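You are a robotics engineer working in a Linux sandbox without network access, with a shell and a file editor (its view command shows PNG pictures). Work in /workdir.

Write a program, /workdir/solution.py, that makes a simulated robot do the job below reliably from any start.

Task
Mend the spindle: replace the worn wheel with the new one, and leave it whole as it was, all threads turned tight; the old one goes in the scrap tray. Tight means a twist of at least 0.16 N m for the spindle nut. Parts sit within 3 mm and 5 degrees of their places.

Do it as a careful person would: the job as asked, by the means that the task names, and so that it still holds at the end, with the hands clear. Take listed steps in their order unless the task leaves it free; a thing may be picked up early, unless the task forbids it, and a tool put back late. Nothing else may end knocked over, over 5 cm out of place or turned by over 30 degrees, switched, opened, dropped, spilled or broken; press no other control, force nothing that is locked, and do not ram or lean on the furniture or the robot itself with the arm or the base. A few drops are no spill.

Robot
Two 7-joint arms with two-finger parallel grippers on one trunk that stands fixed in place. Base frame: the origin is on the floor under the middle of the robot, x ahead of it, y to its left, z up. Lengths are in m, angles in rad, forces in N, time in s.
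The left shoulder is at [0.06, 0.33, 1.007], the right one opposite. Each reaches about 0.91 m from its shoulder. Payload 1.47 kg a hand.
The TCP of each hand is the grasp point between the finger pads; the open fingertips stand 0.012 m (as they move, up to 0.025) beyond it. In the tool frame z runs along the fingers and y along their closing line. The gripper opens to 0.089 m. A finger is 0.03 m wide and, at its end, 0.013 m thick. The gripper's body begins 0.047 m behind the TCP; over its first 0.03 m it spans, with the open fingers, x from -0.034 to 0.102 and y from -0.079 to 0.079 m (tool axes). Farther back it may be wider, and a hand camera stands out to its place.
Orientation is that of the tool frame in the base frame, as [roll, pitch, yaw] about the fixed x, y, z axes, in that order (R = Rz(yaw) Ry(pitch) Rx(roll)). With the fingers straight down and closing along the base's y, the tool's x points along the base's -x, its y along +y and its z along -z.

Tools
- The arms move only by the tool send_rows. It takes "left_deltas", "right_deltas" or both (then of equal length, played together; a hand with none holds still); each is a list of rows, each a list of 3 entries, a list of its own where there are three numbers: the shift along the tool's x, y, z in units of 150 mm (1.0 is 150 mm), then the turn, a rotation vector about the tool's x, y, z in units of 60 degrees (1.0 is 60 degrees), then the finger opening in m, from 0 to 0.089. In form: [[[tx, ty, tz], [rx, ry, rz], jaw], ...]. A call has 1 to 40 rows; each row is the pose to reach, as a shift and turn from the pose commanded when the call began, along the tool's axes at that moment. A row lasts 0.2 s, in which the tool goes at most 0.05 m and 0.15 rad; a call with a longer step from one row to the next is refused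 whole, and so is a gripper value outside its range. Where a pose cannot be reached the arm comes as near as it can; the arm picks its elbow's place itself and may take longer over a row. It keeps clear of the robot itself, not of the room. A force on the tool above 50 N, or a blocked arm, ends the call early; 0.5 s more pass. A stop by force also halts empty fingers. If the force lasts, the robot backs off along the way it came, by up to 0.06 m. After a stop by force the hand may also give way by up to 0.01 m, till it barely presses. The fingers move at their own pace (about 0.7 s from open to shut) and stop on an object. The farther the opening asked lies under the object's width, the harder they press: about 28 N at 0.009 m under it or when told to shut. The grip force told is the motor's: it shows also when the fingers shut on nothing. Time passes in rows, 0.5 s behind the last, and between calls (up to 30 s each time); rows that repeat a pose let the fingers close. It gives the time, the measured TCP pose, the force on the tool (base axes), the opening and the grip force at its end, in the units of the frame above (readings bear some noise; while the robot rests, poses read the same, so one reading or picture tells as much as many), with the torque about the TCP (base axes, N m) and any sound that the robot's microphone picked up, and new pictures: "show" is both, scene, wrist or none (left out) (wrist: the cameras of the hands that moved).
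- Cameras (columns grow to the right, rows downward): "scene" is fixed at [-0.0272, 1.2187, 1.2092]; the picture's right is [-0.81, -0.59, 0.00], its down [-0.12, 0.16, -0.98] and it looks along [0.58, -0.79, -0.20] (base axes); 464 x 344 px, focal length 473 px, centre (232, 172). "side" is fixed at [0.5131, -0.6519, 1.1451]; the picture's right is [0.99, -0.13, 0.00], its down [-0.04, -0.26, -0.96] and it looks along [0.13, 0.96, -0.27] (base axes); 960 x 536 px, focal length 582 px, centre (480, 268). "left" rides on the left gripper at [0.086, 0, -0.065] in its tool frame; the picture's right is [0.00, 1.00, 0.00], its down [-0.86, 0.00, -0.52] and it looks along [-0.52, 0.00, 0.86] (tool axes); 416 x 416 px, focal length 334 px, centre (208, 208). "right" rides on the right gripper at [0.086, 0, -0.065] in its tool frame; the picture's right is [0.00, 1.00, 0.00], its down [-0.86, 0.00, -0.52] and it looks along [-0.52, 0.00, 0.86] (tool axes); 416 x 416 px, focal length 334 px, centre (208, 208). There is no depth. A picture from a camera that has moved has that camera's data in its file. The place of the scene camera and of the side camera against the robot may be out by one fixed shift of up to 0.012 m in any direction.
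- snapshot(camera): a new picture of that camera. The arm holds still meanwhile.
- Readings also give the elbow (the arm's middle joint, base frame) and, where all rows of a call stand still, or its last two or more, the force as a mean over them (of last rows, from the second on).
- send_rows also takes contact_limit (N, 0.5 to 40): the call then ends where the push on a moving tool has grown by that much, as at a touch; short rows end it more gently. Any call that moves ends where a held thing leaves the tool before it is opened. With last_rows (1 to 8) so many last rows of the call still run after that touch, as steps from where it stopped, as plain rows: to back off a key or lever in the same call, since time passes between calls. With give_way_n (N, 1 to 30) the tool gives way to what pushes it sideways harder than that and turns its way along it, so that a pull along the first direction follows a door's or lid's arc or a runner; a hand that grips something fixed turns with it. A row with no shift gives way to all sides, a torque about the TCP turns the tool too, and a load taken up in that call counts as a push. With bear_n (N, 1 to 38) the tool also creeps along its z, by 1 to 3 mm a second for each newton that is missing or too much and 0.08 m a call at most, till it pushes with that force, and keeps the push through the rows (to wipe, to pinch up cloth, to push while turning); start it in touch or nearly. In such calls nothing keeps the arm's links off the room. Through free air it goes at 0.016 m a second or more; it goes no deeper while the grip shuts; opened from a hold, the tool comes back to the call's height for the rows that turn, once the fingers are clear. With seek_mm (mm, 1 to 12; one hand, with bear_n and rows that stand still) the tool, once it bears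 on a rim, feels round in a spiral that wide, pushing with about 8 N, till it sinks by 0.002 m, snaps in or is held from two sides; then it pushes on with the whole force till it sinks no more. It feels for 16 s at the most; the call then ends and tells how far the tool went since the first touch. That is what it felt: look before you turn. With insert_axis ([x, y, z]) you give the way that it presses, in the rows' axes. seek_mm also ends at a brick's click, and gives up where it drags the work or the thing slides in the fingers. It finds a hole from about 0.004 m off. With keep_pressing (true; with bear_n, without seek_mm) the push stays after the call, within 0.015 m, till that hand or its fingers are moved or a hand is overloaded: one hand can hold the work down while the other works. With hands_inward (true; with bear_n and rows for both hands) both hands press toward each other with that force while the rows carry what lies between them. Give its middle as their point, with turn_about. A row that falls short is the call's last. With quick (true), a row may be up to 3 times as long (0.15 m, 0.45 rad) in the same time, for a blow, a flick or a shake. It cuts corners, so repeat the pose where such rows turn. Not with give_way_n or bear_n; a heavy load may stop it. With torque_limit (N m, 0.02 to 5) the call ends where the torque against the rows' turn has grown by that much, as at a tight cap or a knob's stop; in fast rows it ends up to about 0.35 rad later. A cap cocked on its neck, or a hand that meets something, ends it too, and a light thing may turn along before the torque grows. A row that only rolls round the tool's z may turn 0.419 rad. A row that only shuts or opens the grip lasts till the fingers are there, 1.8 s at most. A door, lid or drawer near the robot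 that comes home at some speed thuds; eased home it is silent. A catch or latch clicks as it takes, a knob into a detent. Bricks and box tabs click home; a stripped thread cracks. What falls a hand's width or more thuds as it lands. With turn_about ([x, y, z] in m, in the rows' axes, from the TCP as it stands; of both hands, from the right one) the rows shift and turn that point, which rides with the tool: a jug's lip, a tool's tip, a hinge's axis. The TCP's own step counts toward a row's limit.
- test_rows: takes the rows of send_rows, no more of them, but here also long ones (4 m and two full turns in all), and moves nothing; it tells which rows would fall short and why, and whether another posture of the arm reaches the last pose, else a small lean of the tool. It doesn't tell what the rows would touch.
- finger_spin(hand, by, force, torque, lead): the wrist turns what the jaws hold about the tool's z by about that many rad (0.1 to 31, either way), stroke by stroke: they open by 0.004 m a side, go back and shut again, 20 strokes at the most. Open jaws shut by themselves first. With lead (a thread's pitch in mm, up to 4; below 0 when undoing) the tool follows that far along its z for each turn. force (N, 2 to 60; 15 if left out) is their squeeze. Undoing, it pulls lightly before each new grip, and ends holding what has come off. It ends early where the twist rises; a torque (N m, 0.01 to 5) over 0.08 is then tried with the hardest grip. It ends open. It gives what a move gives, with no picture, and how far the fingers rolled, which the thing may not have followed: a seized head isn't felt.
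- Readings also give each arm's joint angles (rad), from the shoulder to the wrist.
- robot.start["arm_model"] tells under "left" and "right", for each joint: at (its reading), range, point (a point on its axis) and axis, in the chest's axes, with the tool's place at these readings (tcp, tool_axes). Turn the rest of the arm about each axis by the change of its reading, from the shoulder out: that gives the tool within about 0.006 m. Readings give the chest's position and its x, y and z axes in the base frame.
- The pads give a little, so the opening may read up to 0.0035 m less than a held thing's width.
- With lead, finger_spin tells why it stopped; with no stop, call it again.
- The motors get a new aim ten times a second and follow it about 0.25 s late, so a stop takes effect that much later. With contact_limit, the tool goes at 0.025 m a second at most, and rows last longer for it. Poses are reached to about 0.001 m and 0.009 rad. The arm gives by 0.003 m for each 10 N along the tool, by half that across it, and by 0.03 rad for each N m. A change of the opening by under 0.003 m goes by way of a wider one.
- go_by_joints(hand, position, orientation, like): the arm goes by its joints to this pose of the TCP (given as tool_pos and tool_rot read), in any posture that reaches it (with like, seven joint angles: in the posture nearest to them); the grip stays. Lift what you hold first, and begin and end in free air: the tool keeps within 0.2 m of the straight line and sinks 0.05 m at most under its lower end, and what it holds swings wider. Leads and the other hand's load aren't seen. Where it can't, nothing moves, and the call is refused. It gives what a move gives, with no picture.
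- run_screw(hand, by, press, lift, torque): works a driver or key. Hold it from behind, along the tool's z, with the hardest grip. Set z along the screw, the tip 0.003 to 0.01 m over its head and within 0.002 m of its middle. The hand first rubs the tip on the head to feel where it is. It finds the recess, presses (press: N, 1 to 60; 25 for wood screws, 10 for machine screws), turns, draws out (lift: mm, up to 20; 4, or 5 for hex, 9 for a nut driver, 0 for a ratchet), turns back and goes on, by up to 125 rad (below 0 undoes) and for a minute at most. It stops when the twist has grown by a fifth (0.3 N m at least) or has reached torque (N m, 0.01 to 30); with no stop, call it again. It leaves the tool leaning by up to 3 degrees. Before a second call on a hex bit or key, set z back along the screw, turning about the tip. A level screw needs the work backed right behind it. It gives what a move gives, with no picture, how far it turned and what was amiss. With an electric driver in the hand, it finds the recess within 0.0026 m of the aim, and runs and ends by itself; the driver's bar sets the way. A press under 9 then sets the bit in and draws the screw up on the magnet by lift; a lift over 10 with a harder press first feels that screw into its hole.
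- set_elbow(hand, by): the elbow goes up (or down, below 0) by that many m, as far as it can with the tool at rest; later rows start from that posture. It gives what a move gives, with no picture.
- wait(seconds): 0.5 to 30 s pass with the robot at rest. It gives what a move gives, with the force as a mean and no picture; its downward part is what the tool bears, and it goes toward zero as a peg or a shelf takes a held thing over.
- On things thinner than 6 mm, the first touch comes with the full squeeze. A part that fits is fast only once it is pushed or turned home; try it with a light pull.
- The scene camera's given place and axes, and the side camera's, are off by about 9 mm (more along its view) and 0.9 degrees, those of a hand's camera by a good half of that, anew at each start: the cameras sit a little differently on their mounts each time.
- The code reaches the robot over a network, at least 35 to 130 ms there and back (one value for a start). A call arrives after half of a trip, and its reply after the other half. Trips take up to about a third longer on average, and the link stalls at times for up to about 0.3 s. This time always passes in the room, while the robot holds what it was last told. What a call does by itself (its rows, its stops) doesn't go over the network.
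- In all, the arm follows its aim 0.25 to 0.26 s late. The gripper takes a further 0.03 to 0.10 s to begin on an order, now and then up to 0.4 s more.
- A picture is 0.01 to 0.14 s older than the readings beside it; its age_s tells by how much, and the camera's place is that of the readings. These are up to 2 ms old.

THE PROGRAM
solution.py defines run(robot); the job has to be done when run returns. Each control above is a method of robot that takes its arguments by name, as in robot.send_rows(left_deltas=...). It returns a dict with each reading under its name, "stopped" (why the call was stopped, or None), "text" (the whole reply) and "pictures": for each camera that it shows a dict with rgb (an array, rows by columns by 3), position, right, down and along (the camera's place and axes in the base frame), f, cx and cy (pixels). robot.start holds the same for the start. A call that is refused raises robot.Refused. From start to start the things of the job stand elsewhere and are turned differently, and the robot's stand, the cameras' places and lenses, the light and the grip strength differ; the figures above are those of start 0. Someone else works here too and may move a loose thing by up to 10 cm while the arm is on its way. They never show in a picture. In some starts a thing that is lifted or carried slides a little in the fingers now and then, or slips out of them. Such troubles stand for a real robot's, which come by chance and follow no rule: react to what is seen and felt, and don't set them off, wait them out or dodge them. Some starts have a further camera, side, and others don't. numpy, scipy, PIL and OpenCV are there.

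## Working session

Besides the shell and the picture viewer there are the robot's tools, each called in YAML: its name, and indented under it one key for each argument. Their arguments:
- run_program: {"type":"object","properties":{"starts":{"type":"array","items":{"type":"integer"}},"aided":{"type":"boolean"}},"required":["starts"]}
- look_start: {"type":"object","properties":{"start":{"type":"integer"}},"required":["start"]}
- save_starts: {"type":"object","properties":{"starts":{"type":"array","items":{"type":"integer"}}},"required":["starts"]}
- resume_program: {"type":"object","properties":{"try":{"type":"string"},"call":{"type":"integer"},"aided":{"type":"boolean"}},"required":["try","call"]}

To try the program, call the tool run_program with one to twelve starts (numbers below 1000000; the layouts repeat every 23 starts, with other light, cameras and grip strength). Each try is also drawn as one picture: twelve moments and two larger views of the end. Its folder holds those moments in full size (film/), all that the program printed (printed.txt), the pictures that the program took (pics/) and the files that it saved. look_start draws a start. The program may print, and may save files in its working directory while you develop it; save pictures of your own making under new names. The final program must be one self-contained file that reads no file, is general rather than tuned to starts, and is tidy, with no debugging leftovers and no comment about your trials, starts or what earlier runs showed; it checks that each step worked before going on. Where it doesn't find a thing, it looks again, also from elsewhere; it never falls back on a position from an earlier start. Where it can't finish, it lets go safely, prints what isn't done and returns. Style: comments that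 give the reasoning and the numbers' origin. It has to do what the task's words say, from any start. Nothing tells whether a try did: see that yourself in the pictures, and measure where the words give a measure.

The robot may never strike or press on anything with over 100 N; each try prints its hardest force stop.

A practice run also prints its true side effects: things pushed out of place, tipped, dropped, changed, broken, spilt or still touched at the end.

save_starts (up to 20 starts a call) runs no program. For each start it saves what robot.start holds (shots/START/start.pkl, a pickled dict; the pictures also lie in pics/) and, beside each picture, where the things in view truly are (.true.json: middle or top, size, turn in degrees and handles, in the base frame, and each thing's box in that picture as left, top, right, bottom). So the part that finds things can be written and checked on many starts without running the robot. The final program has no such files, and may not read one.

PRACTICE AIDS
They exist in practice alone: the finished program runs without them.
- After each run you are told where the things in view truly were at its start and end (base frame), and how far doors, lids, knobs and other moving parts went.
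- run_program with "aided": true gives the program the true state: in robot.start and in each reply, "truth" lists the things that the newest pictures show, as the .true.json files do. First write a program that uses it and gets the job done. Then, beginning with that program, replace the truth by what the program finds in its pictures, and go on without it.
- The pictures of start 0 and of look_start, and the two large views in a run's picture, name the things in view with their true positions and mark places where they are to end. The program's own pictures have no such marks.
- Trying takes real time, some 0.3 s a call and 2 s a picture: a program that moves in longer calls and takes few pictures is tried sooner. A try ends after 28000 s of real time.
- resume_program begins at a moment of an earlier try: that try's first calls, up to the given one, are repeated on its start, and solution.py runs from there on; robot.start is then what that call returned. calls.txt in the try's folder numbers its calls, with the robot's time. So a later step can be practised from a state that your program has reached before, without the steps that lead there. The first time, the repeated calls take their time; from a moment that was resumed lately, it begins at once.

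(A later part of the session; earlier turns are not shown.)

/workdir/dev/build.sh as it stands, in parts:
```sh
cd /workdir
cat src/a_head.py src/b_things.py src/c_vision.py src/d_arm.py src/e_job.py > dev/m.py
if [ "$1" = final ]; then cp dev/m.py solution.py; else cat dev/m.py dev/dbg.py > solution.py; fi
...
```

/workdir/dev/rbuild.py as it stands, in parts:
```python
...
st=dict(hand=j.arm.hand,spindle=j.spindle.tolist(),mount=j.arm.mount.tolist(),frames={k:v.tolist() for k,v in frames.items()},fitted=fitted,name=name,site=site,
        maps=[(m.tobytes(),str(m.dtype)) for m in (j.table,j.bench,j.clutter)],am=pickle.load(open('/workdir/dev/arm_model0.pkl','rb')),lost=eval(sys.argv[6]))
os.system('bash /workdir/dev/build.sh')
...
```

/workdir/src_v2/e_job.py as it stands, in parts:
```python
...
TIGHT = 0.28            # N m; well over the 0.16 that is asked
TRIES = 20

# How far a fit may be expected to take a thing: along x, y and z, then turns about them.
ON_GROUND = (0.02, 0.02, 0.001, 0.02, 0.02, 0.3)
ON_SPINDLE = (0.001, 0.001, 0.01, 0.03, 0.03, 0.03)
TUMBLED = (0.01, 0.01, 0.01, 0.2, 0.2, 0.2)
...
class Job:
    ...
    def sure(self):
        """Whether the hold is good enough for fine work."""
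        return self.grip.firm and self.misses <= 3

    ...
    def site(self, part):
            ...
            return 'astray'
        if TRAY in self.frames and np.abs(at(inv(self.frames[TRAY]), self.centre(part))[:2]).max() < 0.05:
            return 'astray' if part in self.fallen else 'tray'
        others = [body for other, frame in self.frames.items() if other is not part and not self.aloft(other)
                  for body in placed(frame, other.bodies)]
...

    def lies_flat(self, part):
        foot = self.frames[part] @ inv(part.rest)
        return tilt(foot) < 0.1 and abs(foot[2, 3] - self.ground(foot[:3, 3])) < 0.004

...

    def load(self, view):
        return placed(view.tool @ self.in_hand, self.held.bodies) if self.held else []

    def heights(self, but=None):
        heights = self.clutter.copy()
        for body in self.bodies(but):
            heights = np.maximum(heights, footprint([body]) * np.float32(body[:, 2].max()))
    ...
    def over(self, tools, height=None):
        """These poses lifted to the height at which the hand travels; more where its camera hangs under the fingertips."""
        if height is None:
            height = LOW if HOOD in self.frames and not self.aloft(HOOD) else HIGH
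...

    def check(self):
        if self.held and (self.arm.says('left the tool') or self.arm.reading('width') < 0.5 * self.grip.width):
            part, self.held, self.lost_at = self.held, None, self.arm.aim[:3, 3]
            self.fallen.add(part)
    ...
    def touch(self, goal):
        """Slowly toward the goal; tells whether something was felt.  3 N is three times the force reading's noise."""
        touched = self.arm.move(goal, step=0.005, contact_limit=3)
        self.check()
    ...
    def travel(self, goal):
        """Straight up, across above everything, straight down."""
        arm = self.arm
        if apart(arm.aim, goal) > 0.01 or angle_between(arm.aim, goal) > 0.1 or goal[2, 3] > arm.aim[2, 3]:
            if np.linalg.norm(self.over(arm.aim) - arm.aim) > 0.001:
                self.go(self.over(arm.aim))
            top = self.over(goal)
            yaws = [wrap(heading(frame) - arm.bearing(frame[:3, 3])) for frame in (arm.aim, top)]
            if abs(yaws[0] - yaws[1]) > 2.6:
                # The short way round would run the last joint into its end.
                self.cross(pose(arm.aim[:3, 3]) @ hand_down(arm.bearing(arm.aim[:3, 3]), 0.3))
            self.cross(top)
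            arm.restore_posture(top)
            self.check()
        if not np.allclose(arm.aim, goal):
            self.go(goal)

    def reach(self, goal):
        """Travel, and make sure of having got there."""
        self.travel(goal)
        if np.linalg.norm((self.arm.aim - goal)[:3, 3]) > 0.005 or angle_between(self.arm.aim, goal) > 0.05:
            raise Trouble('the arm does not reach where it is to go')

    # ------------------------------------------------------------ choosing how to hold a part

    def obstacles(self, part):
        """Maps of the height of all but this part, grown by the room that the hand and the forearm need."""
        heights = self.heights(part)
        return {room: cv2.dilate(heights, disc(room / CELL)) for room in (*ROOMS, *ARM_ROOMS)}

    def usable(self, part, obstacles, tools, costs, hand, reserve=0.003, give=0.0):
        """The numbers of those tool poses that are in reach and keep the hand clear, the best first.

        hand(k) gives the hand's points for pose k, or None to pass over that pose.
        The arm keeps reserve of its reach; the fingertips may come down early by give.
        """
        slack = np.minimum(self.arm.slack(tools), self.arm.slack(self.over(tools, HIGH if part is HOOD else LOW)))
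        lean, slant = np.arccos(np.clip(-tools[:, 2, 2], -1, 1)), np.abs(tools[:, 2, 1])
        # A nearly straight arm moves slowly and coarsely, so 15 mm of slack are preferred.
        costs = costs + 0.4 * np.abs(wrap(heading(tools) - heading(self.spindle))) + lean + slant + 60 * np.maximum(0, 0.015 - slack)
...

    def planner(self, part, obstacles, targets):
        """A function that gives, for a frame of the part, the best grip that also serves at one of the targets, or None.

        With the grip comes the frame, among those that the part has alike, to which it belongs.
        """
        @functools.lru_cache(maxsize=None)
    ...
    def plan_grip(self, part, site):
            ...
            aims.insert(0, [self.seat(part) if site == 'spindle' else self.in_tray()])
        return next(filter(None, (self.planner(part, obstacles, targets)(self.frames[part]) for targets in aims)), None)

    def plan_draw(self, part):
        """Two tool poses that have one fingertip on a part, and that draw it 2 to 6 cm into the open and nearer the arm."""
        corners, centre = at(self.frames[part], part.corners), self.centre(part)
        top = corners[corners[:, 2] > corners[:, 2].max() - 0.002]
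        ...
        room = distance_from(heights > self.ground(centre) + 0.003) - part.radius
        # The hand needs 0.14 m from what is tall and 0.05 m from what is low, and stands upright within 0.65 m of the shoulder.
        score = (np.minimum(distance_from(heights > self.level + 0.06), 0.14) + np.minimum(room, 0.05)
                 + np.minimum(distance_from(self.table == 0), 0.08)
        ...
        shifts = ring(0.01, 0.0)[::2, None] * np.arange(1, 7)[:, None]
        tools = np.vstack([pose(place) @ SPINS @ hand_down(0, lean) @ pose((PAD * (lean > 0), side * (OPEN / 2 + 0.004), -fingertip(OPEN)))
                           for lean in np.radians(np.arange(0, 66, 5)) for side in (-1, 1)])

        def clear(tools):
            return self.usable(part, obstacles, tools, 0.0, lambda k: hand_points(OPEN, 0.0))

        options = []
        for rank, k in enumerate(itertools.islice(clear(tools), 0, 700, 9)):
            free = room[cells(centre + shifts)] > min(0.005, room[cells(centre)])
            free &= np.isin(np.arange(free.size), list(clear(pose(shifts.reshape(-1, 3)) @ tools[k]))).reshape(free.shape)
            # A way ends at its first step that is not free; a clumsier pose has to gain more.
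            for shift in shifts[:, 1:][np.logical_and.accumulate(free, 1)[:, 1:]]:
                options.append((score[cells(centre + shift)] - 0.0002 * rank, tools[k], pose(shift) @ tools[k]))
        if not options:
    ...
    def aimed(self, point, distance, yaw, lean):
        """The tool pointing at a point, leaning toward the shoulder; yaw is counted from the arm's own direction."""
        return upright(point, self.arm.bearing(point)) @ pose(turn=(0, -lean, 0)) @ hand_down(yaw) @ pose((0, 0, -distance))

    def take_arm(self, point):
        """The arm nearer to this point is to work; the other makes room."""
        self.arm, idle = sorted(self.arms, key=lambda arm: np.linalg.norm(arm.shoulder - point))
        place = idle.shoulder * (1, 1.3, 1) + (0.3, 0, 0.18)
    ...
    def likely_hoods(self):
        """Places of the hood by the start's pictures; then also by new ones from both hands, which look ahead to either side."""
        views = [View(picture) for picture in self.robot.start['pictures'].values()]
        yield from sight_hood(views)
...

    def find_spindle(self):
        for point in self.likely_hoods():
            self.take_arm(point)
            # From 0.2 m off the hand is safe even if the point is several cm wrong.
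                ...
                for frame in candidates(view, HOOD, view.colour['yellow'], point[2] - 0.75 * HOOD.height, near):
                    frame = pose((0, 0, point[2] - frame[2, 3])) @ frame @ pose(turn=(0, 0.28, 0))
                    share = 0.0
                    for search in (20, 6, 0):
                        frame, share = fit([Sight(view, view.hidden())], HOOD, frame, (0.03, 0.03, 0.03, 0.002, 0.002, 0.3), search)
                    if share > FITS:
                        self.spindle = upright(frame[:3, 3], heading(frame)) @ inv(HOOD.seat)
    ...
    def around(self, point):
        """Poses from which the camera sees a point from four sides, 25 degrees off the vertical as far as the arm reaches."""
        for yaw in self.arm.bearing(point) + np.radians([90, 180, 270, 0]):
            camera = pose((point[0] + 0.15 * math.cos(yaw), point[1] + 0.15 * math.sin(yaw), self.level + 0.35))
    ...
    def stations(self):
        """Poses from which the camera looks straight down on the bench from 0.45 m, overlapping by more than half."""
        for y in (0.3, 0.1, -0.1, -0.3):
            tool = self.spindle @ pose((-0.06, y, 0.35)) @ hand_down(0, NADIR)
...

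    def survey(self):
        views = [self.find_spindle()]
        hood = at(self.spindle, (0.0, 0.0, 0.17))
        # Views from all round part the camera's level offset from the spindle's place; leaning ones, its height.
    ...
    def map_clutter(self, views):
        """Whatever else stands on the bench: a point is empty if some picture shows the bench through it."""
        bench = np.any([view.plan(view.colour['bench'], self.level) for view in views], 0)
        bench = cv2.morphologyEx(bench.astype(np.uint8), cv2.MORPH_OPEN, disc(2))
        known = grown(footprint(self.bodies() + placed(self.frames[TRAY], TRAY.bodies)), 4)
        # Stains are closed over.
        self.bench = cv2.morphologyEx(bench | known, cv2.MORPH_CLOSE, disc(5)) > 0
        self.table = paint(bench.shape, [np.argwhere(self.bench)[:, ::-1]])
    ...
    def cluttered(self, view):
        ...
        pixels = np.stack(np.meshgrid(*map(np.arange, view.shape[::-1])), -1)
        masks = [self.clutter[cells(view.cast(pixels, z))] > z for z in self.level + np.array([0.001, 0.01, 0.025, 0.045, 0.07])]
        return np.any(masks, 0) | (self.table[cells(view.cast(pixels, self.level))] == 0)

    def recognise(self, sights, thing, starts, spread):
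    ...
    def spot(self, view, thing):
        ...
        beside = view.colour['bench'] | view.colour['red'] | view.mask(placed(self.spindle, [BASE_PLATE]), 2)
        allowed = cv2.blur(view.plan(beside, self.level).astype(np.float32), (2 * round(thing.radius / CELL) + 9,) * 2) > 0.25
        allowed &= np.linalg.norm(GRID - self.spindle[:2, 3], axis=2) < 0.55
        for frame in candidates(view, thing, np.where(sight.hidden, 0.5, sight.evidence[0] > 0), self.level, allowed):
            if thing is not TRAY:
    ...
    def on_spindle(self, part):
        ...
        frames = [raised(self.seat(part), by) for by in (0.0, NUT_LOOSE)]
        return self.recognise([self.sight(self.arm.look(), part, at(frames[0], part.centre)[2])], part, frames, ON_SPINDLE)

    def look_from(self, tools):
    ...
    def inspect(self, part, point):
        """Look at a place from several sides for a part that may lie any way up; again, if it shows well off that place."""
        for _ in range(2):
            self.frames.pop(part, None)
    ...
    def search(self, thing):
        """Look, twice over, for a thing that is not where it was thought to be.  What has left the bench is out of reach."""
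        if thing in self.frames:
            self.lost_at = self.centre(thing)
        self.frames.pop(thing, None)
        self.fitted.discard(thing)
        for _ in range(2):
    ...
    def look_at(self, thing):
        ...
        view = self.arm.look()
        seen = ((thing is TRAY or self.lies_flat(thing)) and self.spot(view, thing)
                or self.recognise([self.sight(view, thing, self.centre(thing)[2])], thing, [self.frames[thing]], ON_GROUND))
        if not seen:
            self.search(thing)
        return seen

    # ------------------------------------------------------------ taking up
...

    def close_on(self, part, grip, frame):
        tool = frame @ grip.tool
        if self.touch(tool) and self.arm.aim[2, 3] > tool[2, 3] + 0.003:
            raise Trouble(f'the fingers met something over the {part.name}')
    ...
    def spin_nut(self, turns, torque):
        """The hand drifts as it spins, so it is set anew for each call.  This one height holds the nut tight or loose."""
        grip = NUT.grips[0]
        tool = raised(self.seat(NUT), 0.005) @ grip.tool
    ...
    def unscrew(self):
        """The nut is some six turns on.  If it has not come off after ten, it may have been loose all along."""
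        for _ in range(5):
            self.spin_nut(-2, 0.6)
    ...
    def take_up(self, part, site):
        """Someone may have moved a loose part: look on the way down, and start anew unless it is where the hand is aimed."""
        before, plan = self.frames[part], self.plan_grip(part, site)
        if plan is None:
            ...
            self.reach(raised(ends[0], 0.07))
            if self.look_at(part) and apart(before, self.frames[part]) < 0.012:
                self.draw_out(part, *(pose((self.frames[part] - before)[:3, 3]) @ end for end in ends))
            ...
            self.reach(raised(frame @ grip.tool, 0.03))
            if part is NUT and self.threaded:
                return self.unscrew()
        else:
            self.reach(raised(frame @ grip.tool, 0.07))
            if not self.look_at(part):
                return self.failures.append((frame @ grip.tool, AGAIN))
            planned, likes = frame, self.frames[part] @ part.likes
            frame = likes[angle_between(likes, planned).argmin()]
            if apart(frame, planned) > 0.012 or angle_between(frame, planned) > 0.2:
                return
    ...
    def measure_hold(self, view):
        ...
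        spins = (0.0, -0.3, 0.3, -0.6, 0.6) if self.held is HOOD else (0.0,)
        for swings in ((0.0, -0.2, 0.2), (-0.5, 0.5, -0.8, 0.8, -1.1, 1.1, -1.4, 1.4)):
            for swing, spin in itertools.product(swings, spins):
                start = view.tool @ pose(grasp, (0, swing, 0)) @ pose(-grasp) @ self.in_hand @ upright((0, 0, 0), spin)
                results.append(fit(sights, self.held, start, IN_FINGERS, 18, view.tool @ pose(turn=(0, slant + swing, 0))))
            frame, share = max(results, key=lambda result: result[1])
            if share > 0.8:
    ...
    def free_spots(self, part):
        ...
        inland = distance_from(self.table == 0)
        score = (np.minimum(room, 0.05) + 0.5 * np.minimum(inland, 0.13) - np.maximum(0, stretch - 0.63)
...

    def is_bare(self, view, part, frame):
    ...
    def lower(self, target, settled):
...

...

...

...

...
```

```bash
cd /workdir/dev && cat > /tmp/tidy2.py <<'E'
import sys; sys.path.insert(0,'/workdir/dev')
from ed import *
f='e_job.py'
sub(f,'''TRIES = 20
''','''TRIES = 20              # for one step; righting a tumbled part alone takes several grips
ASTRAY = 0.012          # a thing seen this far from where it was has been moved; less is within the room planned for
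''')
sub(f,'''        """Whether the hold is good enough for fine work."""
''','''        """Whether the hold is good enough for fine work; after four mishaps with it a fresh one is better."""
''')
sub(f,'''        if TRAY in self.frames and np.abs(at(inv(self.frames[TRAY]), self.centre(part))[:2]).max() < 0.05:
            return 'astray' if part in self.fallen else 'tray'
''','''        # The tray's floor reaches 0.06 m from its middle.  What fell in is taken up and laid down properly.
        if TRAY in self.frames and np.abs(at(inv(self.frames[TRAY]), self.centre(part))[:2]).max() < 0.05:
            return 'astray' if part in self.fallen else 'tray'
''')
sub(f,'''    def lies_flat(self, part):
''','''    def lies_flat(self, part):
        """Whether it lies the proper way up, within 6 degrees, and no more than 4 mm off the ground."""
''')
sub(f,'''    def load(self, view):
''','''    def load(self, view):
        """The bodies of what the hand held when this picture was taken."""
''')
sub(f,'''    def heights(self, but=None):
''','''    def heights(self, but=None):
        """A map of how high everything stands, save one thing."""
''')
sub(f,'''        """These poses lifted to the height at which the hand travels; more where its camera hangs under the fingertips."""
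''','''        """These poses lifted to the height of travel; higher where the camera hangs under the fingertips."""
''')
sub(f,'''    def check(self):
''','''    def check(self):
        """After each move: the part is still in the fingers, and the arm has met nothing."""
''')
sub(f,'''        """Slowly toward the goal; tells whether something was felt.  3 N is three times the force reading's noise."""
''','''        """Slowly toward the goal; tells whether something was felt.  3 N is three times the force's noise."""
''')
sub(f,'''        """Travel, and make sure of having got there."""
''','''        """Travel, and make sure of having got there: five times the arm's own error means that it fell short."""
''')
between(f,'''        slack = np.minimum(self.arm.slack(tools), self.arm.slack(self.over''','''    def planner''','''        arm = self.arm
        slack = np.minimum(arm.slack(tools), arm.slack(self.over(tools, HIGH if part is HOOD else LOW)))
        lean, slant = np.arccos(np.clip(-tools[:, 2, 2], -1, 1)), np.abs(tools[:, 2, 1])
        roll = np.abs(wrap(heading(tools) - heading(self.spindle)))
        # A nearly straight arm moves slowly and coarsely, so 15 mm of slack are preferred.
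        costs = costs + lean + slant + 0.4 * roll + 60 * np.maximum(0, 0.015 - slack)
        balls = arm.forearm(tools)
        for room, cost in ARM_ROOMS.items():
            costs[np.any(balls[..., 2] - room < obstacles[room][cells(balls)], 0)] += cost
        for failure, cost in self.failures:
            near = np.linalg.norm((tools - failure)[:, :3, 3], axis=1) < 0.04
            costs[near & (angle_between(tools, failure) < 0.4)] += cost
        # With its closing line over 30 degrees off level, the lower finger has no room under a part.
        possible = (slack > reserve) & (lean < MOST_LEAN) & (slant < 0.5) & np.isfinite(costs)
        for _, room, k in sorted((costs[k] + ROOMS[room], room, k) for k in np.flatnonzero(possible) for room in ROOMS):
            points = hand(k) if possible[k] else None
            if points is not None:
                # The fingers need no room in height: they come down by touch, just over what the part lies on.
                there = at(tools[k], points)
                if np.all(there[:, 2] > obstacles[room][cells(there)] + np.where(points[:, 2] <= -0.047, room, -give)):
                    possible[k] = False
                    yield k

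    def releases(self, part, obstacles, grip, in_hand, target, reserve=0.0, give=0.004):
        """Frames, the handiest first, at which a part held so can be let go at the target.

        Only the hood's seat fixes its turn; any other target may be turned about the upright.
        """
        keyed = part is HOOD and np.allclose(target, self.seat(HOOD))
        if grip.firm or not keyed:
            centre = at(target, part.centre)
            frames = target[None] if keyed else pose(centre) @ SPINS @ pose(-centre) @ target
            points = hand_points(grip.width, SPARE)
            for k in self.usable(part, obstacles, frames @ inv(in_hand), 0.0, lambda k: points, reserve, give):
                yield frames[k]

''')
sub(f,'''        """A function that gives, for a frame of the part, the best grip that also serves at one of the targets, or None.

        With the grip comes the frame, among those that the part has alike, to which it belongs.
''','''        """A function that gives, for a frame of the part, the best grip that also serves at a target, or None.

        With the grip comes the frame, among those that the part has alike, to which it belongs.
        12 mm of the arm's reach are kept for the part's sliding in the fingers.
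''')
sub(f,'''        return next(filter(None, (self.planner(part, obstacles, targets)(self.frames[part]) for targets in aims)), None)
''','''        plans = (self.planner(part, obstacles, targets)(self.frames[part]) for targets in aims)
        return next(filter(None, plans), None)
''')
sub(f,'''        """Two tool poses that have one fingertip on a part, and that draw it 2 to 6 cm into the open and nearer the arm."""
''','''        """Two tool poses with one fingertip on a part, which draw it 2 to 6 cm into the open and nearer the arm."""
''')
sub(f,'''        # The hand needs 0.14 m from what is tall and 0.05 m from what is low, and stands upright within 0.65 m of the shoulder.
''','''        # The hand needs 0.14 m from what is tall and 0.05 m from what is low; the part is to keep
        # off the bench's edge, and within 0.65 m of the shoulder, where the hand can stand upright.
''')
sub(f,'''        tools = np.vstack([pose(place) @ SPINS @ hand_down(0, lean) @ pose((PAD * (lean > 0), side * (OPEN / 2 + 0.004), -fingertip(OPEN)))
                           for lean in np.radians(np.arange(0, 66, 5)) for side in (-1, 1)])
''','''        tools = np.vstack([pose(place) @ SPINS @ hand_down(0, lean)
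                           @ pose((PAD * (lean > 0), side * (OPEN / 2 + 0.004), -fingertip(OPEN)))
                           for lean in np.radians(np.arange(0, 66, 5)) for side in (-1, 1)])
''')
sub(f,'''        options = []
        for rank, k in enumerate(itertools.islice(clear(tools), 0, 700, 9)):
            free = room[cells(centre + shifts)] > min(0.005, room[cells(centre)])
            free &= np.isin(np.arange(free.size), list(clear(pose(shifts.reshape(-1, 3)) @ tools[k]))).reshape(free.shape)
''','''        options = []
        # Poses next to each other in the list differ little, so every ninth will do.
        for rank, k in enumerate(itertools.islice(clear(tools), 0, 700, 9)):
            free = np.zeros(shifts.shape[:2], bool)
            free.flat[list(clear(pose(shifts.reshape(-1, 3)) @ tools[k]))] = True
            free &= room[cells(centre + shifts)] > min(0.005, room[cells(centre)])
''')
sub(f,'''        """The tool pointing at a point, leaning toward the shoulder; yaw is counted from the arm's own direction."""
        return upright(point, self.arm.bearing(point)) @ pose(turn=(0, -lean, 0)) @ hand_down(yaw) @ pose((0, 0, -distance))
''','''        """The tool pointing at a point, leaning toward the shoulder; yaw is counted from the arm's own direction."""
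        leaning = upright(point, self.arm.bearing(point)) @ pose(turn=(0, -lean, 0))
        return leaning @ hand_down(yaw) @ pose((0, 0, -distance))
''')
sub(f,'''        """The arm nearer to this point is to work; the other makes room."""
''','''        """The arm nearer to this point is to work; the other waits high and outside its own shoulder."""
''')
sub(f,'''        """Places of the hood by the start's pictures; then also by new ones from both hands, which look ahead to either side."""
''','''        """Places of the hood by the start's pictures; then also by new ones, as both hands look to either side."""
''')
sub(f,'''    def find_spindle(self):
''','''    def find_spindle(self):
        """A first, rough frame of the spindle, from one picture of its hood; gives that picture."""
''')
sub(f,'''                    frame = pose((0, 0, point[2] - frame[2, 3])) @ frame @ pose(turn=(0, 0.28, 0))
                    share = 0.0
                    for search in (20, 6, 0):
                        frame, share = fit([Sight(view, view.hidden())], HOOD, frame, (0.03, 0.03, 0.03, 0.002, 0.002, 0.3), search)
''','''                    # On the spindle the hood is level, and not pitched as it lies on the bench.
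                    frame = upright((*frame[:2, 3], point[2]), heading(frame))
                    share = 0.0
                    for search in (20, 6, 0):
                        frame, share = fit([Sight(view, view.hidden())], HOOD, frame, ON_COLUMN, search)
''')
sub(f,'''ON_SPINDLE = (''','''ON_COLUMN = (0.03, 0.03, 0.03, 0.002, 0.002, 0.3)       # while the spindle's own place is still rough
ON_SPINDLE = (''')
sub(f,'''        """Poses from which the camera sees a point from four sides, 25 degrees off the vertical as far as the arm reaches."""
''','''        """Poses that show a point from four sides, each as near to 25 degrees off the vertical as the arm reaches."""
''')
sub(f,'''        """Poses from which the camera looks straight down on the bench from 0.45 m, overlapping by more than half."""
''','''        """Poses from which the camera looks straight down on the bench from 0.45 m; the pictures overlap by half."""
''')
sub(f,'''    def survey(self):
''','''    def survey(self):
        """Measure the spindle and the camera, find the tray and the new wheel, and map all else."""
''')
sub(f,'''        """Whatever else stands on the bench: a point is empty if some picture shows the bench through it."""
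''','''        """Whatever else stands on the bench.  A point is empty if some picture shows the bench through it."""
''')
sub(f,'''        # Stains are closed over.
''','''        # Stains, under 3 cm across, are closed over.
''')
sub(f,'''        masks = [self.clutter[cells(view.cast(pixels, z))] > z for z in self.level + np.array([0.001, 0.01, 0.025, 0.045, 0.07])]
''','''        masks = [self.clutter[cells(view.cast(pixels, z))] > z
                 for z in self.level + np.array([0.001, 0.01, 0.025, 0.045, 0.07])]
''')
sub(f,'''        allowed = cv2.blur(view.plan(beside, self.level).astype(np.float32), (2 * round(thing.radius / CELL) + 9,) * 2) > 0.25
        allowed &= np.linalg.norm(GRID - self.spindle[:2, 3], axis=2) < 0.55
''','''        window = (2 * round(thing.radius / CELL) + 9,) * 2
        allowed = cv2.blur(view.plan(beside, self.level).astype(np.float32), window) > 0.25
        # The bench ends within 0.55 m of the spindle.
        allowed &= np.linalg.norm(GRID - self.spindle[:2, 3], axis=2) < 0.55
''')
sub(f,'''        return self.recognise([self.sight(self.arm.look(), part, at(frames[0], part.centre)[2])], part, frames, ON_SPINDLE)
''','''        sight = self.sight(self.arm.look(), part, at(frames[0], part.centre)[2])
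        return self.recognise([sight], part, frames, ON_SPINDLE)
''')
sub(f,'''        """Look at a place from several sides for a part that may lie any way up; again, if it shows well off that place."""
''','''        """Look at a place from all sides for a part that may lie any way up; again, if it shows 0.1 m off it."""
''')
sub(f,'''        """Look, twice over, for a thing that is not where it was thought to be.  What has left the bench is out of reach."""
''','''        """Look, twice over, for a thing that is not where it was thought to be.

        What slipped within 6 cm of the shaft may sit on it again; what has left the bench is out of reach.
        """
''')
sub(f,'''        seen = ((thing is TRAY or self.lies_flat(thing)) and self.spot(view, thing)
                or self.recognise([self.sight(view, thing, self.centre(thing)[2])], thing, [self.frames[thing]], ON_GROUND))
        if not seen:
            self.search(thing)
        return seen
''','''        if (thing is TRAY or self.lies_flat(thing)) and self.spot(view, thing):
            return True
        if self.recognise([self.sight(view, thing, self.centre(thing)[2])], thing, [self.frames[thing]], ON_GROUND):
            return True
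        self.search(thing)
        return False
''')
sub(f,'''    def close_on(self, part, grip, frame):
''','''    def close_on(self, part, grip, frame):
        """Down by touch and shut.  A touch in the last 3 mm is the ground, which does no harm."""
''')
sub(f,'''        """The hand drifts as it spins, so it is set anew for each call.  This one height holds the nut tight or loose."""
''','''        """The hand drifts as it spins, so it is set anew for each call; 5 mm over the seat suits the whole thread."""
''')
sub(f,'''        """The nut is some six turns on.  If it has not come off after ten, it may have been loose all along."""
''','''        """The nut is some six turns on, and gives way well under 0.6 N m.

        If it has not come off after ten turns, it may have been loose all along.
        """
''')
sub(f,'''        """Someone may have moved a loose part: look on the way down, and start anew unless it is where the hand is aimed."""
''','''        """Someone may have moved a loose part, so look again from 7 cm over it, and start anew if they have."""
''')
sub(f,'apart(before, self.frames[part]) < 0.012','apart(before, self.frames[part]) < ASTRAY')
sub(f,'apart(frame, planned) > 0.012','apart(frame, planned) > ASTRAY')
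sub(f,'apart(before, self.frames[TRAY]) < 0.012','apart(before, self.frames[TRAY]) < ASTRAY')
sub(f,'''            if not self.look_at(part):
                return self.failures.append((frame @ grip.tool, AGAIN))
''','''            if not self.look_at(part):
                self.failures.append((frame @ grip.tool, AGAIN))
                return
''')
sub(f,'''            if part is NUT and self.threaded:
                return self.unscrew()
''','''            if part is NUT and self.threaded:
                self.unscrew()
                return
''')
sub(f,'''        for swings in ((0.0, -0.2, 0.2), (-0.5, 0.5, -0.8, 0.8, -1.1, 1.1, -1.4, 1.4)):
            for swing, spin in itertools.product(swings, spins):
                start = view.tool @ pose(grasp, (0, swing, 0)) @ pose(-grasp) @ self.in_hand @ upright((0, 0, 0), spin)
                results.append(fit(sights, self.held, start, IN_FINGERS, 18, view.tool @ pose(turn=(0, slant + swing, 0))))
''','''        # A fit takes in some 0.15 rad either way.  Large swings are only tried where no small one fits well.
        for swings in ((0.0, -0.2, 0.2), (-0.5, 0.5, -0.8, 0.8, -1.1, 1.1, -1.4, 1.4)):
            for swing, spin in itertools.product(swings, spins):
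                start = view.tool @ pose(grasp, (0, swing, 0)) @ pose(-grasp) @ self.in_hand @ upright((0, 0, 0), spin)
                axes = view.tool @ pose(turn=(0, slant + swing, 0))
                results.append(fit(sights, self.held, start, IN_FINGERS, 18, axes))
''')
sub(f,'''        score = (np.minimum(room, 0.05) + 0.5 * np.minimum(inland, 0.13)''','''        # An open finger needs 15 mm beside a part and is at ease with 50; within 0.63 m the hand can stand upright.
        score = (np.minimum(room, 0.05) + 0.5 * np.minimum(inland, 0.13)''')
sub(f,'''    def is_bare(self, view, part, frame):
''','''    def is_bare(self, view, part, frame):
        """Whether a spot, with 2 cm round it, still shows bare bench, but for 4 square cm of stains and shadow."""
''')
sub(f,'''        """Set the held part down by touch at the target, from which it drops into the frame settled."""
''','''        """Set the held part down by touch at the target, from which it tips into the frame settled.

        Its height is known to 7 mm if it is well held and seen, else to the 25 mm that it can hang in the pads.
        """
''')
sub(f,'''        """Frames, best first, at which the held part can be let go on the bench, each with the one it drops into.

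        It is to lie the proper way up; else in a way and turn from which the next grip rights it further; else as it is held.
''','''        """Frames, best first, at which the held part can be let go on the bench, each with the one it tips into.

        It is to lie the proper way up; else in a way and turn from which the next grip rights it further;
        else as it is held.
''')
sub(f,'''        """Measure the held part over its seat, and lower it by touch; till it is clear over the seat it meets nothing."""
''','''        """Measure the held part over its seat and lower it, by touch from the height clear, where it may first meet."""
''')
sub(f,'''        # It may stand on the shaft's tip or on the shoulder under the thread; feeling round finds the way on.
''','''        # It may stand on the shaft's tip or on the shoulder under the thread; feeling round finds the way on.
        # The gap is known to some 2 mm, and either of those is more than 4 mm over the seat.
''')
sub(f,'''        # The pins are 9 mm long.  A wider spiral than 3 mm could slide them off the column's top.
        seat = self.release_at(self.seat(HOOD))
''','''        """The hood's pins, 9 mm long, snap into the column.  A spiral over 3 mm could slide them off its top."""
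        seat = self.release_at(self.seat(HOOD))
''')
sub(f,'''        """Turn the nut till the twist rises; tells whether it has then come down on the flange."""
''','''        """Turn the nut till the twist rises, at most twice its six turns, and see that it is down on the flange."""
''')
sub(f,'''    def put(self, site):
        try:
            if site == 'spindle' and not self.sure:
                raise BadGrip(f'the hold on the {self.held.name} is not good enough to fit it')
            if site == 'tray':
                return self.put_in_tray()
            if site == 'spindle':
                return self.put_on_column() if self.held is HOOD else self.put_on_shaft()
        except BadGrip as trouble:
            print(f'Setting it down for a new grip: {trouble}.')
        return self.put_on_bench()
''','''    def put(self, site):
        """Put the held part at a site, or on the bench if the grip does not serve there."""
        try:
            if site == 'spindle' and not self.sure:
                raise BadGrip(f'the hold on the {self.held.name} is not good enough to fit it')
            if site == 'tray':
                return self.put_in_tray()
            if site == 'spindle':
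                return self.put_on_column() if self.held is HOOD else self.put_on_shaft()
        except BadGrip as trouble:
            print(f'Setting it down for a new grip: {trouble}.')
        return self.put_on_bench()
''')
sub(f,'''        """If the worn wheel gets lost on its way, the spindle can still be mended; the last step looks for it again."""
''','''        """If the worn wheel gets lost on its way the spindle can still be mended; the last step looks for it again."""
''')
sub(f,'''            self.travel(self.over(upright(self.centre(TRAY), self.arm.bearing(self.centre(TRAY))) @ hand_down(0, NADIR)))
''','''            tray = self.centre(TRAY)
            self.travel(self.over(upright(tray, self.arm.bearing(tray)) @ hand_down(0, NADIR)))
''')
between(f,'    def steps(self):','    def withdraw','''    def steps(self):
        """The steps of the job in their order, each with its name."""
        def retried(attempt, failure, tries=3):
            return functools.partial(self.persist, attempt, failure, tries)

        yield 'find the spindle, the new wheel and the tray', retried(self.survey, 'the bench could not be made out')
        for part in (HOOD, NUT, FLANGE):
            yield f'take off the {part.name}', functools.partial(self.bring, part, 'bench')
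        yield 'take off the worn wheel', self.scrap
        for part in (NEW_WHEEL, FLANGE, NUT):
            yield f'put on the {part.name}', functools.partial(self.bring, part, 'spindle')
        yield 'tighten the spindle nut', retried(self.tighten, 'the spindle nut does not get tight', 4)
        yield 'put on the dust hood', functools.partial(self.bring, HOOD, 'spindle')
        yield 'leave the worn wheel in the tray', retried(self.check_tray, 'the tray could not be looked into')

''')
E
python3 /tmp/tidy2.py && cd .. && for f in src/*.py; do awk -v f=$(basename $f) 'length>120{print f":"NR":"length": "$0}' $f; done; bash dev/build.sh final; python3 - <<'E'
import sys; sys.path.insert(0,'/workdir/dev')
import numpy as np, importlib.util
def load(files,name):
    src=''.join(open(f).read() for f in files); import types; m=types.ModuleType(name); exec(src,m.__dict__); return m
import glob
a=load(sorted(glob.glob('/workdir/src_v2/*.py')),'a'); b=load(sorted(glob.glob('/workdir/src/*.py')),'b')
print(np.abs(a.CAMERA-b.CAMERA).max())
for n in ('HOOD','NUT','FLANGE','NEW_WHEEL'):
    x,y=getattr(a,n),getattr(b,n); print(n,len(x.grips),len(y.grips),max(np.abs(g.tool-h.tool).max()+abs(g.cost-h.cost)+(g.firm!=h.firm) for g,h in zip(x.grips,y.grips)))
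print(np.abs(a.hand_points(.03,.03)-b.hand_points(.03,.03)).max())
f=a.upright((1,2,3),.7)@a.HOOD.rest; print(np.abs(f@a.pose(turn=(0,.28,0))-a.upright(f[:3,3],a.heading(f))).max())
E
```

```text
1774 solution.py
0.0
HOOD 828 828 0.0
NUT 152 152 0.0
FLANGE 152 152 0.0
NEW_WHEEL 152 152 0.0
0.0
0.0007473196113460383
```

```bash
cd /workdir/dev && python3 - <<'E'
from ed import *
between('e_job.py','def run(robot):',None,'''def run(robot):
    job = Job(robot)
    steps = list(job.steps())
    # Whatever stops the work, the hand still has to be emptied and got clear.
    for number, (_, step) in enumerate(steps):
        try:
            step()
        except Exception as reason:
            print(f'Stopped: {reason}.')
            print('Not done: ' + '; '.join(name for name, _ in steps[number:]) + '.')
            break
    try:
        job.withdraw()
    except (GiveUp, robot.Refused) as reason:
        print(f'The hand is not clear: {reason}.')
''')
E
cd .. && bash dev/build.sh final && python3 -c "
import random; random.seed(5)
print([23*random.randrange(10,40000)+k for k in range(12)]); print([23*random.randrange(10,40000)+k for k in list(range(12,23))+[5]])"
```

```text
1775 solution.py
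[385250, 540639, 799160, 43933, 702079, 375618, 78390, 236654, 170875, 560634, 707260, 371898]
[574161, 819848, 153930, 865344, 376066, 20004, 326917, 615453, 421518, 274687, 587258, 240792]
```

run_program:
  starts: [385250,540639,799160,43933,702079,375618,78390,236654,170875,560634,707260,371898]

```text
start 385250: the program ran to its end; ended at 672 s after 261 calls; force stops 0; side effects: none; picture: runs/032_start385250/film.png
truly, at the start (base frame, m): backing flange middle [0.705, 0.25, 0.82], turned -90.0 degrees; sanding drum middle [0.705, 0.25, 0.834], turned -90.0 degrees; spacer middle [0.705, 0.25, 0.849], turned -90.0 degrees; new wheel middle [0.629, 0.422, 0.748], turned 120.0 degrees; clamp flange middle [0.705, 0.25, 0.876], turned -90.0 degrees; spindle nut middle [0.705, 0.25, 0.892], turned -90.0 degrees; dust hood middle [0.718, 0.25, 0.909], turned -90.0 degrees; worn wheel middle [0.705, 0.25, 0.863], turned -90.0 degrees; scrap top [0.645, -0.05, 0.744], turned -90.0 degrees
truly, at the end (base frame, m): backing flange middle [0.705, 0.25, 0.82], turned -90.0 degrees; sanding drum middle [0.705, 0.25, 0.834], turned -90.0 degrees; spacer middle [0.705, 0.25, 0.849], turned -90.0 degrees; new wheel middle [0.705, 0.25, 0.863], turned 115.0 degrees; clamp flange middle [0.705, 0.25, 0.876], turned -55.0 degrees; spindle nut middle [0.705, 0.25, 0.892], turned -87.0 degrees; dust hood middle [0.718, 0.25, 0.909], turned -90.0 degrees; worn wheel middle [0.645, -0.051, 0.752], turned -88.0 degrees; scrap top [0.645, -0.05, 0.744], turned -90.0 degrees

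start 540639: the program ran to its end; ended at 713 s after 287 calls; force stops 0; side effects: none; picture: runs/032_start540639/film.png
truly, at the start (base frame, m): backing flange middle [0.705, 0.2, 0.82], turned -90.0 degrees; sanding drum middle [0.705, 0.2, 0.834], turned -90.0 degrees; spacer middle [0.705, 0.2, 0.849], turned -90.0 degrees; new wheel middle [0.62, 0.335, 0.748], turned -51.0 degrees; clamp flange middle [0.705, 0.2, 0.876], turned -90.0 degrees; spindle nut middle [0.705, 0.2, 0.892], turned -90.0 degrees; dust hood middle [0.718, 0.2, 0.909], turned -90.0 degrees; worn wheel middle [0.705, 0.2, 0.863], turned -90.0 degrees; scrap top [0.645, -0.1, 0.744], turned -90.0 degrees
truly, at the end (base frame, m): backing flange middle [0.705, 0.2, 0.82], turned -90.0 degrees; sanding drum middle [0.705, 0.2, 0.834], turned -90.0 degrees; spacer middle [0.705, 0.2, 0.849], turned -90.0 degrees; new wheel middle [0.705, 0.2, 0.863], turned -48.0 degrees; clamp flange middle [0.705, 0.2, 0.876], turned 32.0 degrees; spindle nut middle [0.705, 0.2, 0.892], turned -87.0 degrees; dust hood middle [0.718, 0.2, 0.909], turned -90.0 degrees; worn wheel middle [0.645, -0.101, 0.752], turned -89.0 degrees; scrap top [0.645, -0.1, 0.744], turned -90.0 degrees
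Trying again: the fingers did not shut across the clamp flange.

start 799160: the program ran to its end; ended at 735 s after 321 calls; force stops 0; side effects: none; picture: runs/032_start799160/film.png
truly, at the start (base frame, m): backing flange middle [0.705, 0.2, 0.82], turned -90.0 degrees; sanding drum middle [0.705, 0.2, 0.834], turned -90.0 degrees; new wheel middle [0.738, 0.378, 0.748], turned -133.0 degrees; clamp flange middle [0.705, 0.2, 0.876], turned -90.0 degrees; spindle nut middle [0.705, 0.2, 0.892], turned -90.0 degrees; dust hood middle [0.718, 0.2, 0.909], turned -90.0 degrees; worn wheel middle [0.705, 0.2, 0.863], turned -90.0 degrees; scrap top [0.645, -0.1, 0.744], turned -90.0 degrees
truly, at the end (base frame, m): backing flange middle [0.705, 0.2, 0.82], turned -90.0 degrees; sanding drum middle [0.705, 0.2, 0.834], turned -90.0 degrees; new wheel middle [0.705, 0.2, 0.863], turned -133.0 degrees; clamp flange middle [0.705, 0.2, 0.876], turned -88.0 degrees; spindle nut middle [0.705, 0.2, 0.892], turned -86.0 degrees; dust hood middle [0.718, 0.2, 0.909], turned -90.0 degrees; worn wheel middle [0.646, -0.101, 0.752], turned -127.0 degrees; scrap top [0.645, -0.1, 0.744], turned -90.0 degrees
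Trying again: the dust hood slipped out of the fingers.
Trying again: the dust hood has slid in the fingers.

start 43933: the program ran to its end; ended at 1123 s after 560 calls; force stops 0; side effects: none; picture: runs/032_start43933/film.png
truly, at the start (base frame, m): backing flange middle [0.705, 0.25, 0.82], turned -90.0 degrees; sanding drum middle [0.705, 0.25, 0.834], turned -90.0 degrees; spacer middle [0.705, 0.25, 0.849], turned -90.0 degrees; new wheel middle [0.629, 0.395, 0.748], turned 121.0 degrees; clamp flange middle [0.705, 0.25, 0.876], turned -90.0 degrees; spindle nut middle [0.705, 0.25, 0.892], turned -90.0 degrees; dust hood middle [0.718, 0.25, 0.909], turned -90.0 degrees; worn wheel middle [0.705, 0.25, 0.863], turned -90.0 degrees; scrap top [0.645, -0.05, 0.744], turned -90.0 degrees
truly, at the end (base frame, m): backing flange middle [0.705, 0.25, 0.82], turned -90.0 degrees; sanding drum middle [0.705, 0.25, 0.834], turned -90.0 degrees; spacer middle [0.705, 0.25, 0.849], turned -90.0 degrees; new wheel middle [0.705, 0.25, 0.863], turned 124.0 degrees; clamp flange middle [0.705, 0.25, 0.876], turned -167.0 degrees; spindle nut middle [0.705, 0.25, 0.892], turned 78.0 degrees; dust hood middle [0.718, 0.25, 0.909], turned -90.0 degrees; worn wheel middle [0.644, -0.051, 0.752], turned -92.0 degrees; scrap top [0.645, -0.051, 0.744], turned -90.0 degrees
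Trying again: the dust hood slipped out of the fingers.
Trying again: the spindle nut slipped out of the fingers.
Setting it down for a new grip: the grip on the spindle nut does not serve where it is to go.
Setting it down for a new grip: the grip on the spindle nut does not serve where it is to go.
Trying again: the spindle nut slipped out of the fingers.
Setting it down for a new grip: the grip on the spindle nut does not serve where it is to go.
Trying again: the spindle nut slipped out of the fingers.
Setting it down for a new grip: the grip on the spindle nut does not serve where it is to go.
Setting it down for a new grip: the grip on the spindle nut does not serve where it is to go.
Trying again: the spindle nut has slid in the fingers.
Setting it down for a new grip: the grip on the spindle nut does not serve where it is to go.
Trying again: the spindle nut has slid in the fingers.
Setting it down for a new grip: the grip on the spindle nut does not serve where it is to go.
Trying again: the spindle nut has slid in the fingers.
Setting it down for a new grip: the grip on the spindle nut does not serve where it is to go.
Trying again: the spindle nut has slid in the fingers.
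Setting it down for a new grip: the hold on the spindle nut is not good enough to fit it.
Trying again: the spindle nut has slid in the fingers.
Setting it down for a new grip: the hold on the spindle nut is not good enough to fit it.
Trying again: the dust hood slipped out of the fingers.

start 702079: the program ran to its end; ended at 939 s after 451 calls; force stops 0; side effects: none; picture: runs/032_start702079/film.png
truly, at the start (base frame, m): backing flange middle [0.705, 0.2, 0.82], turned -90.0 degrees; sanding drum middle [0.705, 0.2, 0.834], turned -90.0 degrees; new wheel middle [0.624, 0.365, 0.748], turned 7.0 degrees; clamp flange middle [0.705, 0.2, 0.876], turned -90.0 degrees; spindle nut middle [0.705, 0.2, 0.892], turned -90.0 degrees; dust hood middle [0.718, 0.2, 0.909], turned -90.0 degrees; worn wheel middle [0.705, 0.2, 0.863], turned -90.0 degrees; scrap top [0.645, -0.1, 0.744], turned -90.0 degrees
truly, at the end (base frame, m): backing flange middle [0.705, 0.2, 0.82], turned -90.0 degrees; sanding drum middle [0.705, 0.2, 0.834], turned -90.0 degrees; new wheel middle [0.705, 0.2, 0.863], turned 47.0 degrees; clamp flange middle [0.705, 0.2, 0.876], turned -104.0 degrees; spindle nut middle [0.705, 0.2, 0.892], turned -164.0 degrees; dust hood middle [0.718, 0.2, 0.909], turned -90.0 degrees; worn wheel middle [0.647, -0.1, 0.752], turned -125.0 degrees; scrap top [0.645, -0.1, 0.744], turned -90.0 degrees
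Trying again: the fingers did not shut across the new wheel.
Trying again: the spindle nut slipped out of the fingers.
Trying again: the spindle nut slipped out of the fingers.
Setting it down for a new grip: the grip on the spindle nut does not serve where it is to go.
Trying again: the spindle nut slipped out of the fingers.
Setting it down for a new grip: the grip on the spindle nut does not serve where it is to go.
Setting it down for a new grip: the grip on the spindle nut does not serve where it is to go.

start 375618: the program ran to its end; ended at 666 s after 261 calls; force stops 0; side effects: none; picture: runs/032_start375618/film.png
truly, at the start (base frame, m): backing flange middle [0.711, -0.286, 0.82], turned -135.0 degrees; sanding drum middle [0.711, -0.286, 0.834], turned -135.0 degrees; spacer middle [0.711, -0.286, 0.849], turned -135.0 degrees; new wheel middle [0.863, -0.062, 0.748], turned 102.0 degrees; clamp flange middle [0.711, -0.286, 0.876], turned -135.0 degrees; spindle nut middle [0.711, -0.286, 0.892], turned -135.0 degrees; dust hood middle [0.72, -0.295, 0.909], turned -135.0 degrees; worn wheel middle [0.711, -0.286, 0.863], turned -135.0 degrees; scrap top [0.456, -0.456, 0.744], turned -135.0 degrees; scrap tray middle [0.456, -0.456, 0.755], turned -135.0 degrees
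truly, at the end (base frame, m): backing flange middle [0.711, -0.286, 0.82], turned -135.0 degrees; sanding drum middle [0.711, -0.286, 0.834], turned -135.0 degrees; spacer middle [0.711, -0.286, 0.849], turned -135.0 degrees; new wheel middle [0.711, -0.286, 0.863], turned 42.0 degrees; clamp flange middle [0.711, -0.286, 0.876], turned -135.0 degrees; spindle nut middle [0.711, -0.286, 0.892], turned 44.0 degrees; dust hood middle [0.72, -0.295, 0.909], turned -135.0 degrees; worn wheel middle [0.457, -0.457, 0.752], turned -94.0 degrees; scrap top [0.456, -0.456, 0.744], turned -135.0 degrees

start 78390: the program ran to its end; ended at 698 s after 271 calls; force stops 0; side effects: none; picture: runs/032_start78390/film.png
truly, at the start (base frame, m): backing flange middle [0.705, 0.25, 0.82], turned -90.0 degrees; sanding drum middle [0.705, 0.25, 0.834], turned -90.0 degrees; new wheel middle [0.586, 0.352, 0.748], turned -52.0 degrees; clamp flange middle [0.705, 0.25, 0.876], turned -90.0 degrees; spindle nut middle [0.705, 0.25, 0.892], turned -90.0 degrees; dust hood middle [0.718, 0.25, 0.909], turned -90.0 degrees; worn wheel middle [0.705, 0.25, 0.863], turned -90.0 degrees; scrap top [0.645, -0.05, 0.744], turned -90.0 degrees
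truly, at the end (base frame, m): backing flange middle [0.705, 0.25, 0.82], turned -90.0 degrees; sanding drum middle [0.705, 0.25, 0.834], turned -90.0 degrees; new wheel middle [0.705, 0.25, 0.863], turned -48.0 degrees; clamp flange middle [0.705, 0.25, 0.876], turned -112.0 degrees; spindle nut middle [0.705, 0.25, 0.892], turned -88.0 degrees; dust hood middle [0.718, 0.25, 0.909], turned -90.0 degrees; worn wheel middle [0.645, -0.051, 0.752], turned -124.0 degrees; scrap top [0.645, -0.05, 0.744], turned -90.0 degrees

start 236654: the program ran to its end; ended at 686 s after 271 calls; force stops 0; side effects: none; picture: runs/032_start236654/film.png
truly, at the start (base frame, m): backing flange middle [0.705, 0.2, 0.82], turned -90.0 degrees; sanding drum middle [0.705, 0.2, 0.834], turned -90.0 degrees; new wheel middle [0.676, 0.416, 0.748], turned 100.0 degrees; clamp flange middle [0.705, 0.2, 0.876], turned -90.0 degrees; spindle nut middle [0.705, 0.2, 0.892], turned -90.0 degrees; dust hood middle [0.718, 0.2, 0.909], turned -90.0 degrees; worn wheel middle [0.705, 0.2, 0.863], turned -90.0 degrees; scrap top [0.645, -0.1, 0.744], turned -90.0 degrees
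truly, at the end (base frame, m): backing flange middle [0.705, 0.2, 0.82], turned -90.0 degrees; sanding drum middle [0.705, 0.2, 0.834], turned -90.0 degrees; new wheel middle [0.705, 0.2, 0.863], turned 104.0 degrees; clamp flange middle [0.705, 0.2, 0.876], turned -70.0 degrees; spindle nut middle [0.705, 0.2, 0.892], turned -104.0 degrees; dust hood middle [0.718, 0.2, 0.909], turned -90.0 degrees; worn wheel middle [0.645, -0.099, 0.752], turned -94.0 degrees; scrap top [0.645, -0.101, 0.744], turned -90.0 degrees

start 170875: the program ran to its end; ended at 693 s after 265 calls; force stops 0; side effects: none; picture: runs/032_start170875/film.png
truly, at the start (base frame, m): backing flange middle [0.705, 0.2, 0.82], turned -90.0 degrees; sanding drum middle [0.705, 0.2, 0.834], turned -90.0 degrees; new wheel middle [0.766, 0.427, 0.748], turned -118.0 degrees; clamp flange middle [0.705, 0.2, 0.876], turned -90.0 degrees; spindle nut middle [0.705, 0.2, 0.892], turned -90.0 degrees; dust hood middle [0.718, 0.2, 0.909], turned -90.0 degrees; worn wheel middle [0.705, 0.2, 0.863], turned -90.0 degrees; scrap top [0.645, -0.1, 0.744], turned -90.0 degrees
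truly, at the end (base frame, m): backing flange middle [0.705, 0.2, 0.82], turned -90.0 degrees; sanding drum middle [0.705, 0.2, 0.834], turned -90.0 degrees; new wheel middle [0.705, 0.2, 0.863], turned -114.0 degrees; clamp flange middle [0.705, 0.2, 0.876], turned -135.0 degrees; spindle nut middle [0.705, 0.2, 0.892], turned -88.0 degrees; dust hood middle [0.718, 0.2, 0.909], turned -90.0 degrees; worn wheel middle [0.646, -0.1, 0.752], turned -92.0 degrees; scrap top [0.645, -0.1, 0.744], turned -90.0 degrees

start 560634: the program ran to its end; ended at 693 s after 306 calls; force stops 0; side effects: none; picture: runs/032_start560634/film.png
truly, at the start (base frame, m): backing flange middle [0.705, 0.2, 0.82], turned -90.0 degrees; sanding drum middle [0.705, 0.2, 0.834], turned -90.0 degrees; new wheel middle [0.697, 0.379, 0.748], turned 87.0 degrees; clamp flange middle [0.705, 0.2, 0.876], turned -90.0 degrees; spindle nut middle [0.705, 0.2, 0.892], turned -90.0 degrees; dust hood middle [0.718, 0.2, 0.909], turned -90.0 degrees; worn wheel middle [0.705, 0.2, 0.863], turned -90.0 degrees; scrap top [0.645, -0.1, 0.744], turned -90.0 degrees
truly, at the end (base frame, m): backing flange middle [0.705, 0.2, 0.82], turned -90.0 degrees; sanding drum middle [0.705, 0.2, 0.834], turned -90.0 degrees; new wheel middle [0.705, 0.2, 0.863], turned 86.0 degrees; clamp flange middle [0.705, 0.2, 0.876], turned -90.0 degrees; spindle nut middle [0.705, 0.2, 0.892], turned -85.0 degrees; dust hood middle [0.718, 0.2, 0.909], turned -90.0 degrees; worn wheel middle [0.646, -0.1, 0.752], turned -93.0 degrees; scrap top [0.645, -0.1, 0.744], turned -90.0 degrees
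Trying again: the dust hood does not snap into the column.
Trying again: the dust hood has slid in the fingers.
Setting it down for a new grip: the grip on the dust hood does not serve where it is to go.

start 707260: the program ran to its end; ended at 778 s after 341 calls; force stops 0; side effects: none; picture: runs/032_start707260/film.png
truly, at the start (base frame, m): backing flange middle [0.705, 0.2, 0.82], turned -90.0 degrees; sanding drum middle [0.705, 0.2, 0.834], turned -90.0 degrees; spacer middle [0.705, 0.2, 0.849], turned -90.0 degrees; new wheel middle [0.666, 0.455, 0.748], turned -49.0 degrees; clamp flange middle [0.705, 0.2, 0.876], turned -90.0 degrees; spindle nut middle [0.705, 0.2, 0.892], turned -90.0 degrees; dust hood middle [0.718, 0.2, 0.909], turned -90.0 degrees; worn wheel middle [0.705, 0.2, 0.863], turned -90.0 degrees; scrap top [0.645, -0.1, 0.744], turned -90.0 degrees
truly, at the end (base frame, m): backing flange middle [0.705, 0.2, 0.82], turned -90.0 degrees; sanding drum middle [0.705, 0.2, 0.834], turned -90.0 degrees; spacer middle [0.705, 0.2, 0.849], turned -90.0 degrees; new wheel middle [0.705, 0.2, 0.863], turned -47.0 degrees; clamp flange middle [0.705, 0.2, 0.876], turned -104.0 degrees; spindle nut middle [0.705, 0.2, 0.892], turned -102.0 degrees; dust hood middle [0.718, 0.2, 0.909], turned -90.0 degrees; worn wheel middle [0.645, -0.1, 0.752], turned -95.0 degrees; scrap top [0.645, -0.1, 0.744], turned -90.0 degrees
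Trying again: the spindle nut slipped out of the fingers.
Trying again: the fingers did not shut across the spindle nut.

start 371898: the program ran to its end; ended at 680 s after 269 calls; force stops 0; side effects: none; picture: runs/032_start371898/film.png
truly, at the start (base frame, m): backing flange middle [0.705, 0.2, 0.82], turned -90.0 degrees; sanding drum middle [0.705, 0.2, 0.834], turned -90.0 degrees; spacer middle [0.705, 0.2, 0.849], turned -90.0 degrees; new wheel middle [0.581, 0.342, 0.748], turned 21.0 degrees; clamp flange middle [0.705, 0.2, 0.876], turned -90.0 degrees; spindle nut middle [0.705, 0.2, 0.892], turned -90.0 degrees; dust hood middle [0.718, 0.2, 0.909], turned -90.0 degrees; worn wheel middle [0.705, 0.2, 0.863], turned -90.0 degrees; scrap top [0.645, -0.1, 0.744], turned -90.0 degrees
truly, at the end (base frame, m): backing flange middle [0.705, 0.2, 0.82], turned -90.0 degrees; sanding drum middle [0.705, 0.2, 0.834], turned -90.0 degrees; spacer middle [0.705, 0.2, 0.849], turned -90.0 degrees; new wheel middle [0.705, 0.2, 0.863], turned 22.0 degrees; clamp flange middle [0.705, 0.2, 0.876], turned -91.0 degrees; spindle nut middle [0.705, 0.2, 0.892], turned -91.0 degrees; dust hood middle [0.718, 0.2, 0.909], turned -91.0 degrees; worn wheel middle [0.646, -0.101, 0.752], turned -95.0 degrees; scrap top [0.645, -0.1, 0.744], turned -90.0 degrees
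```

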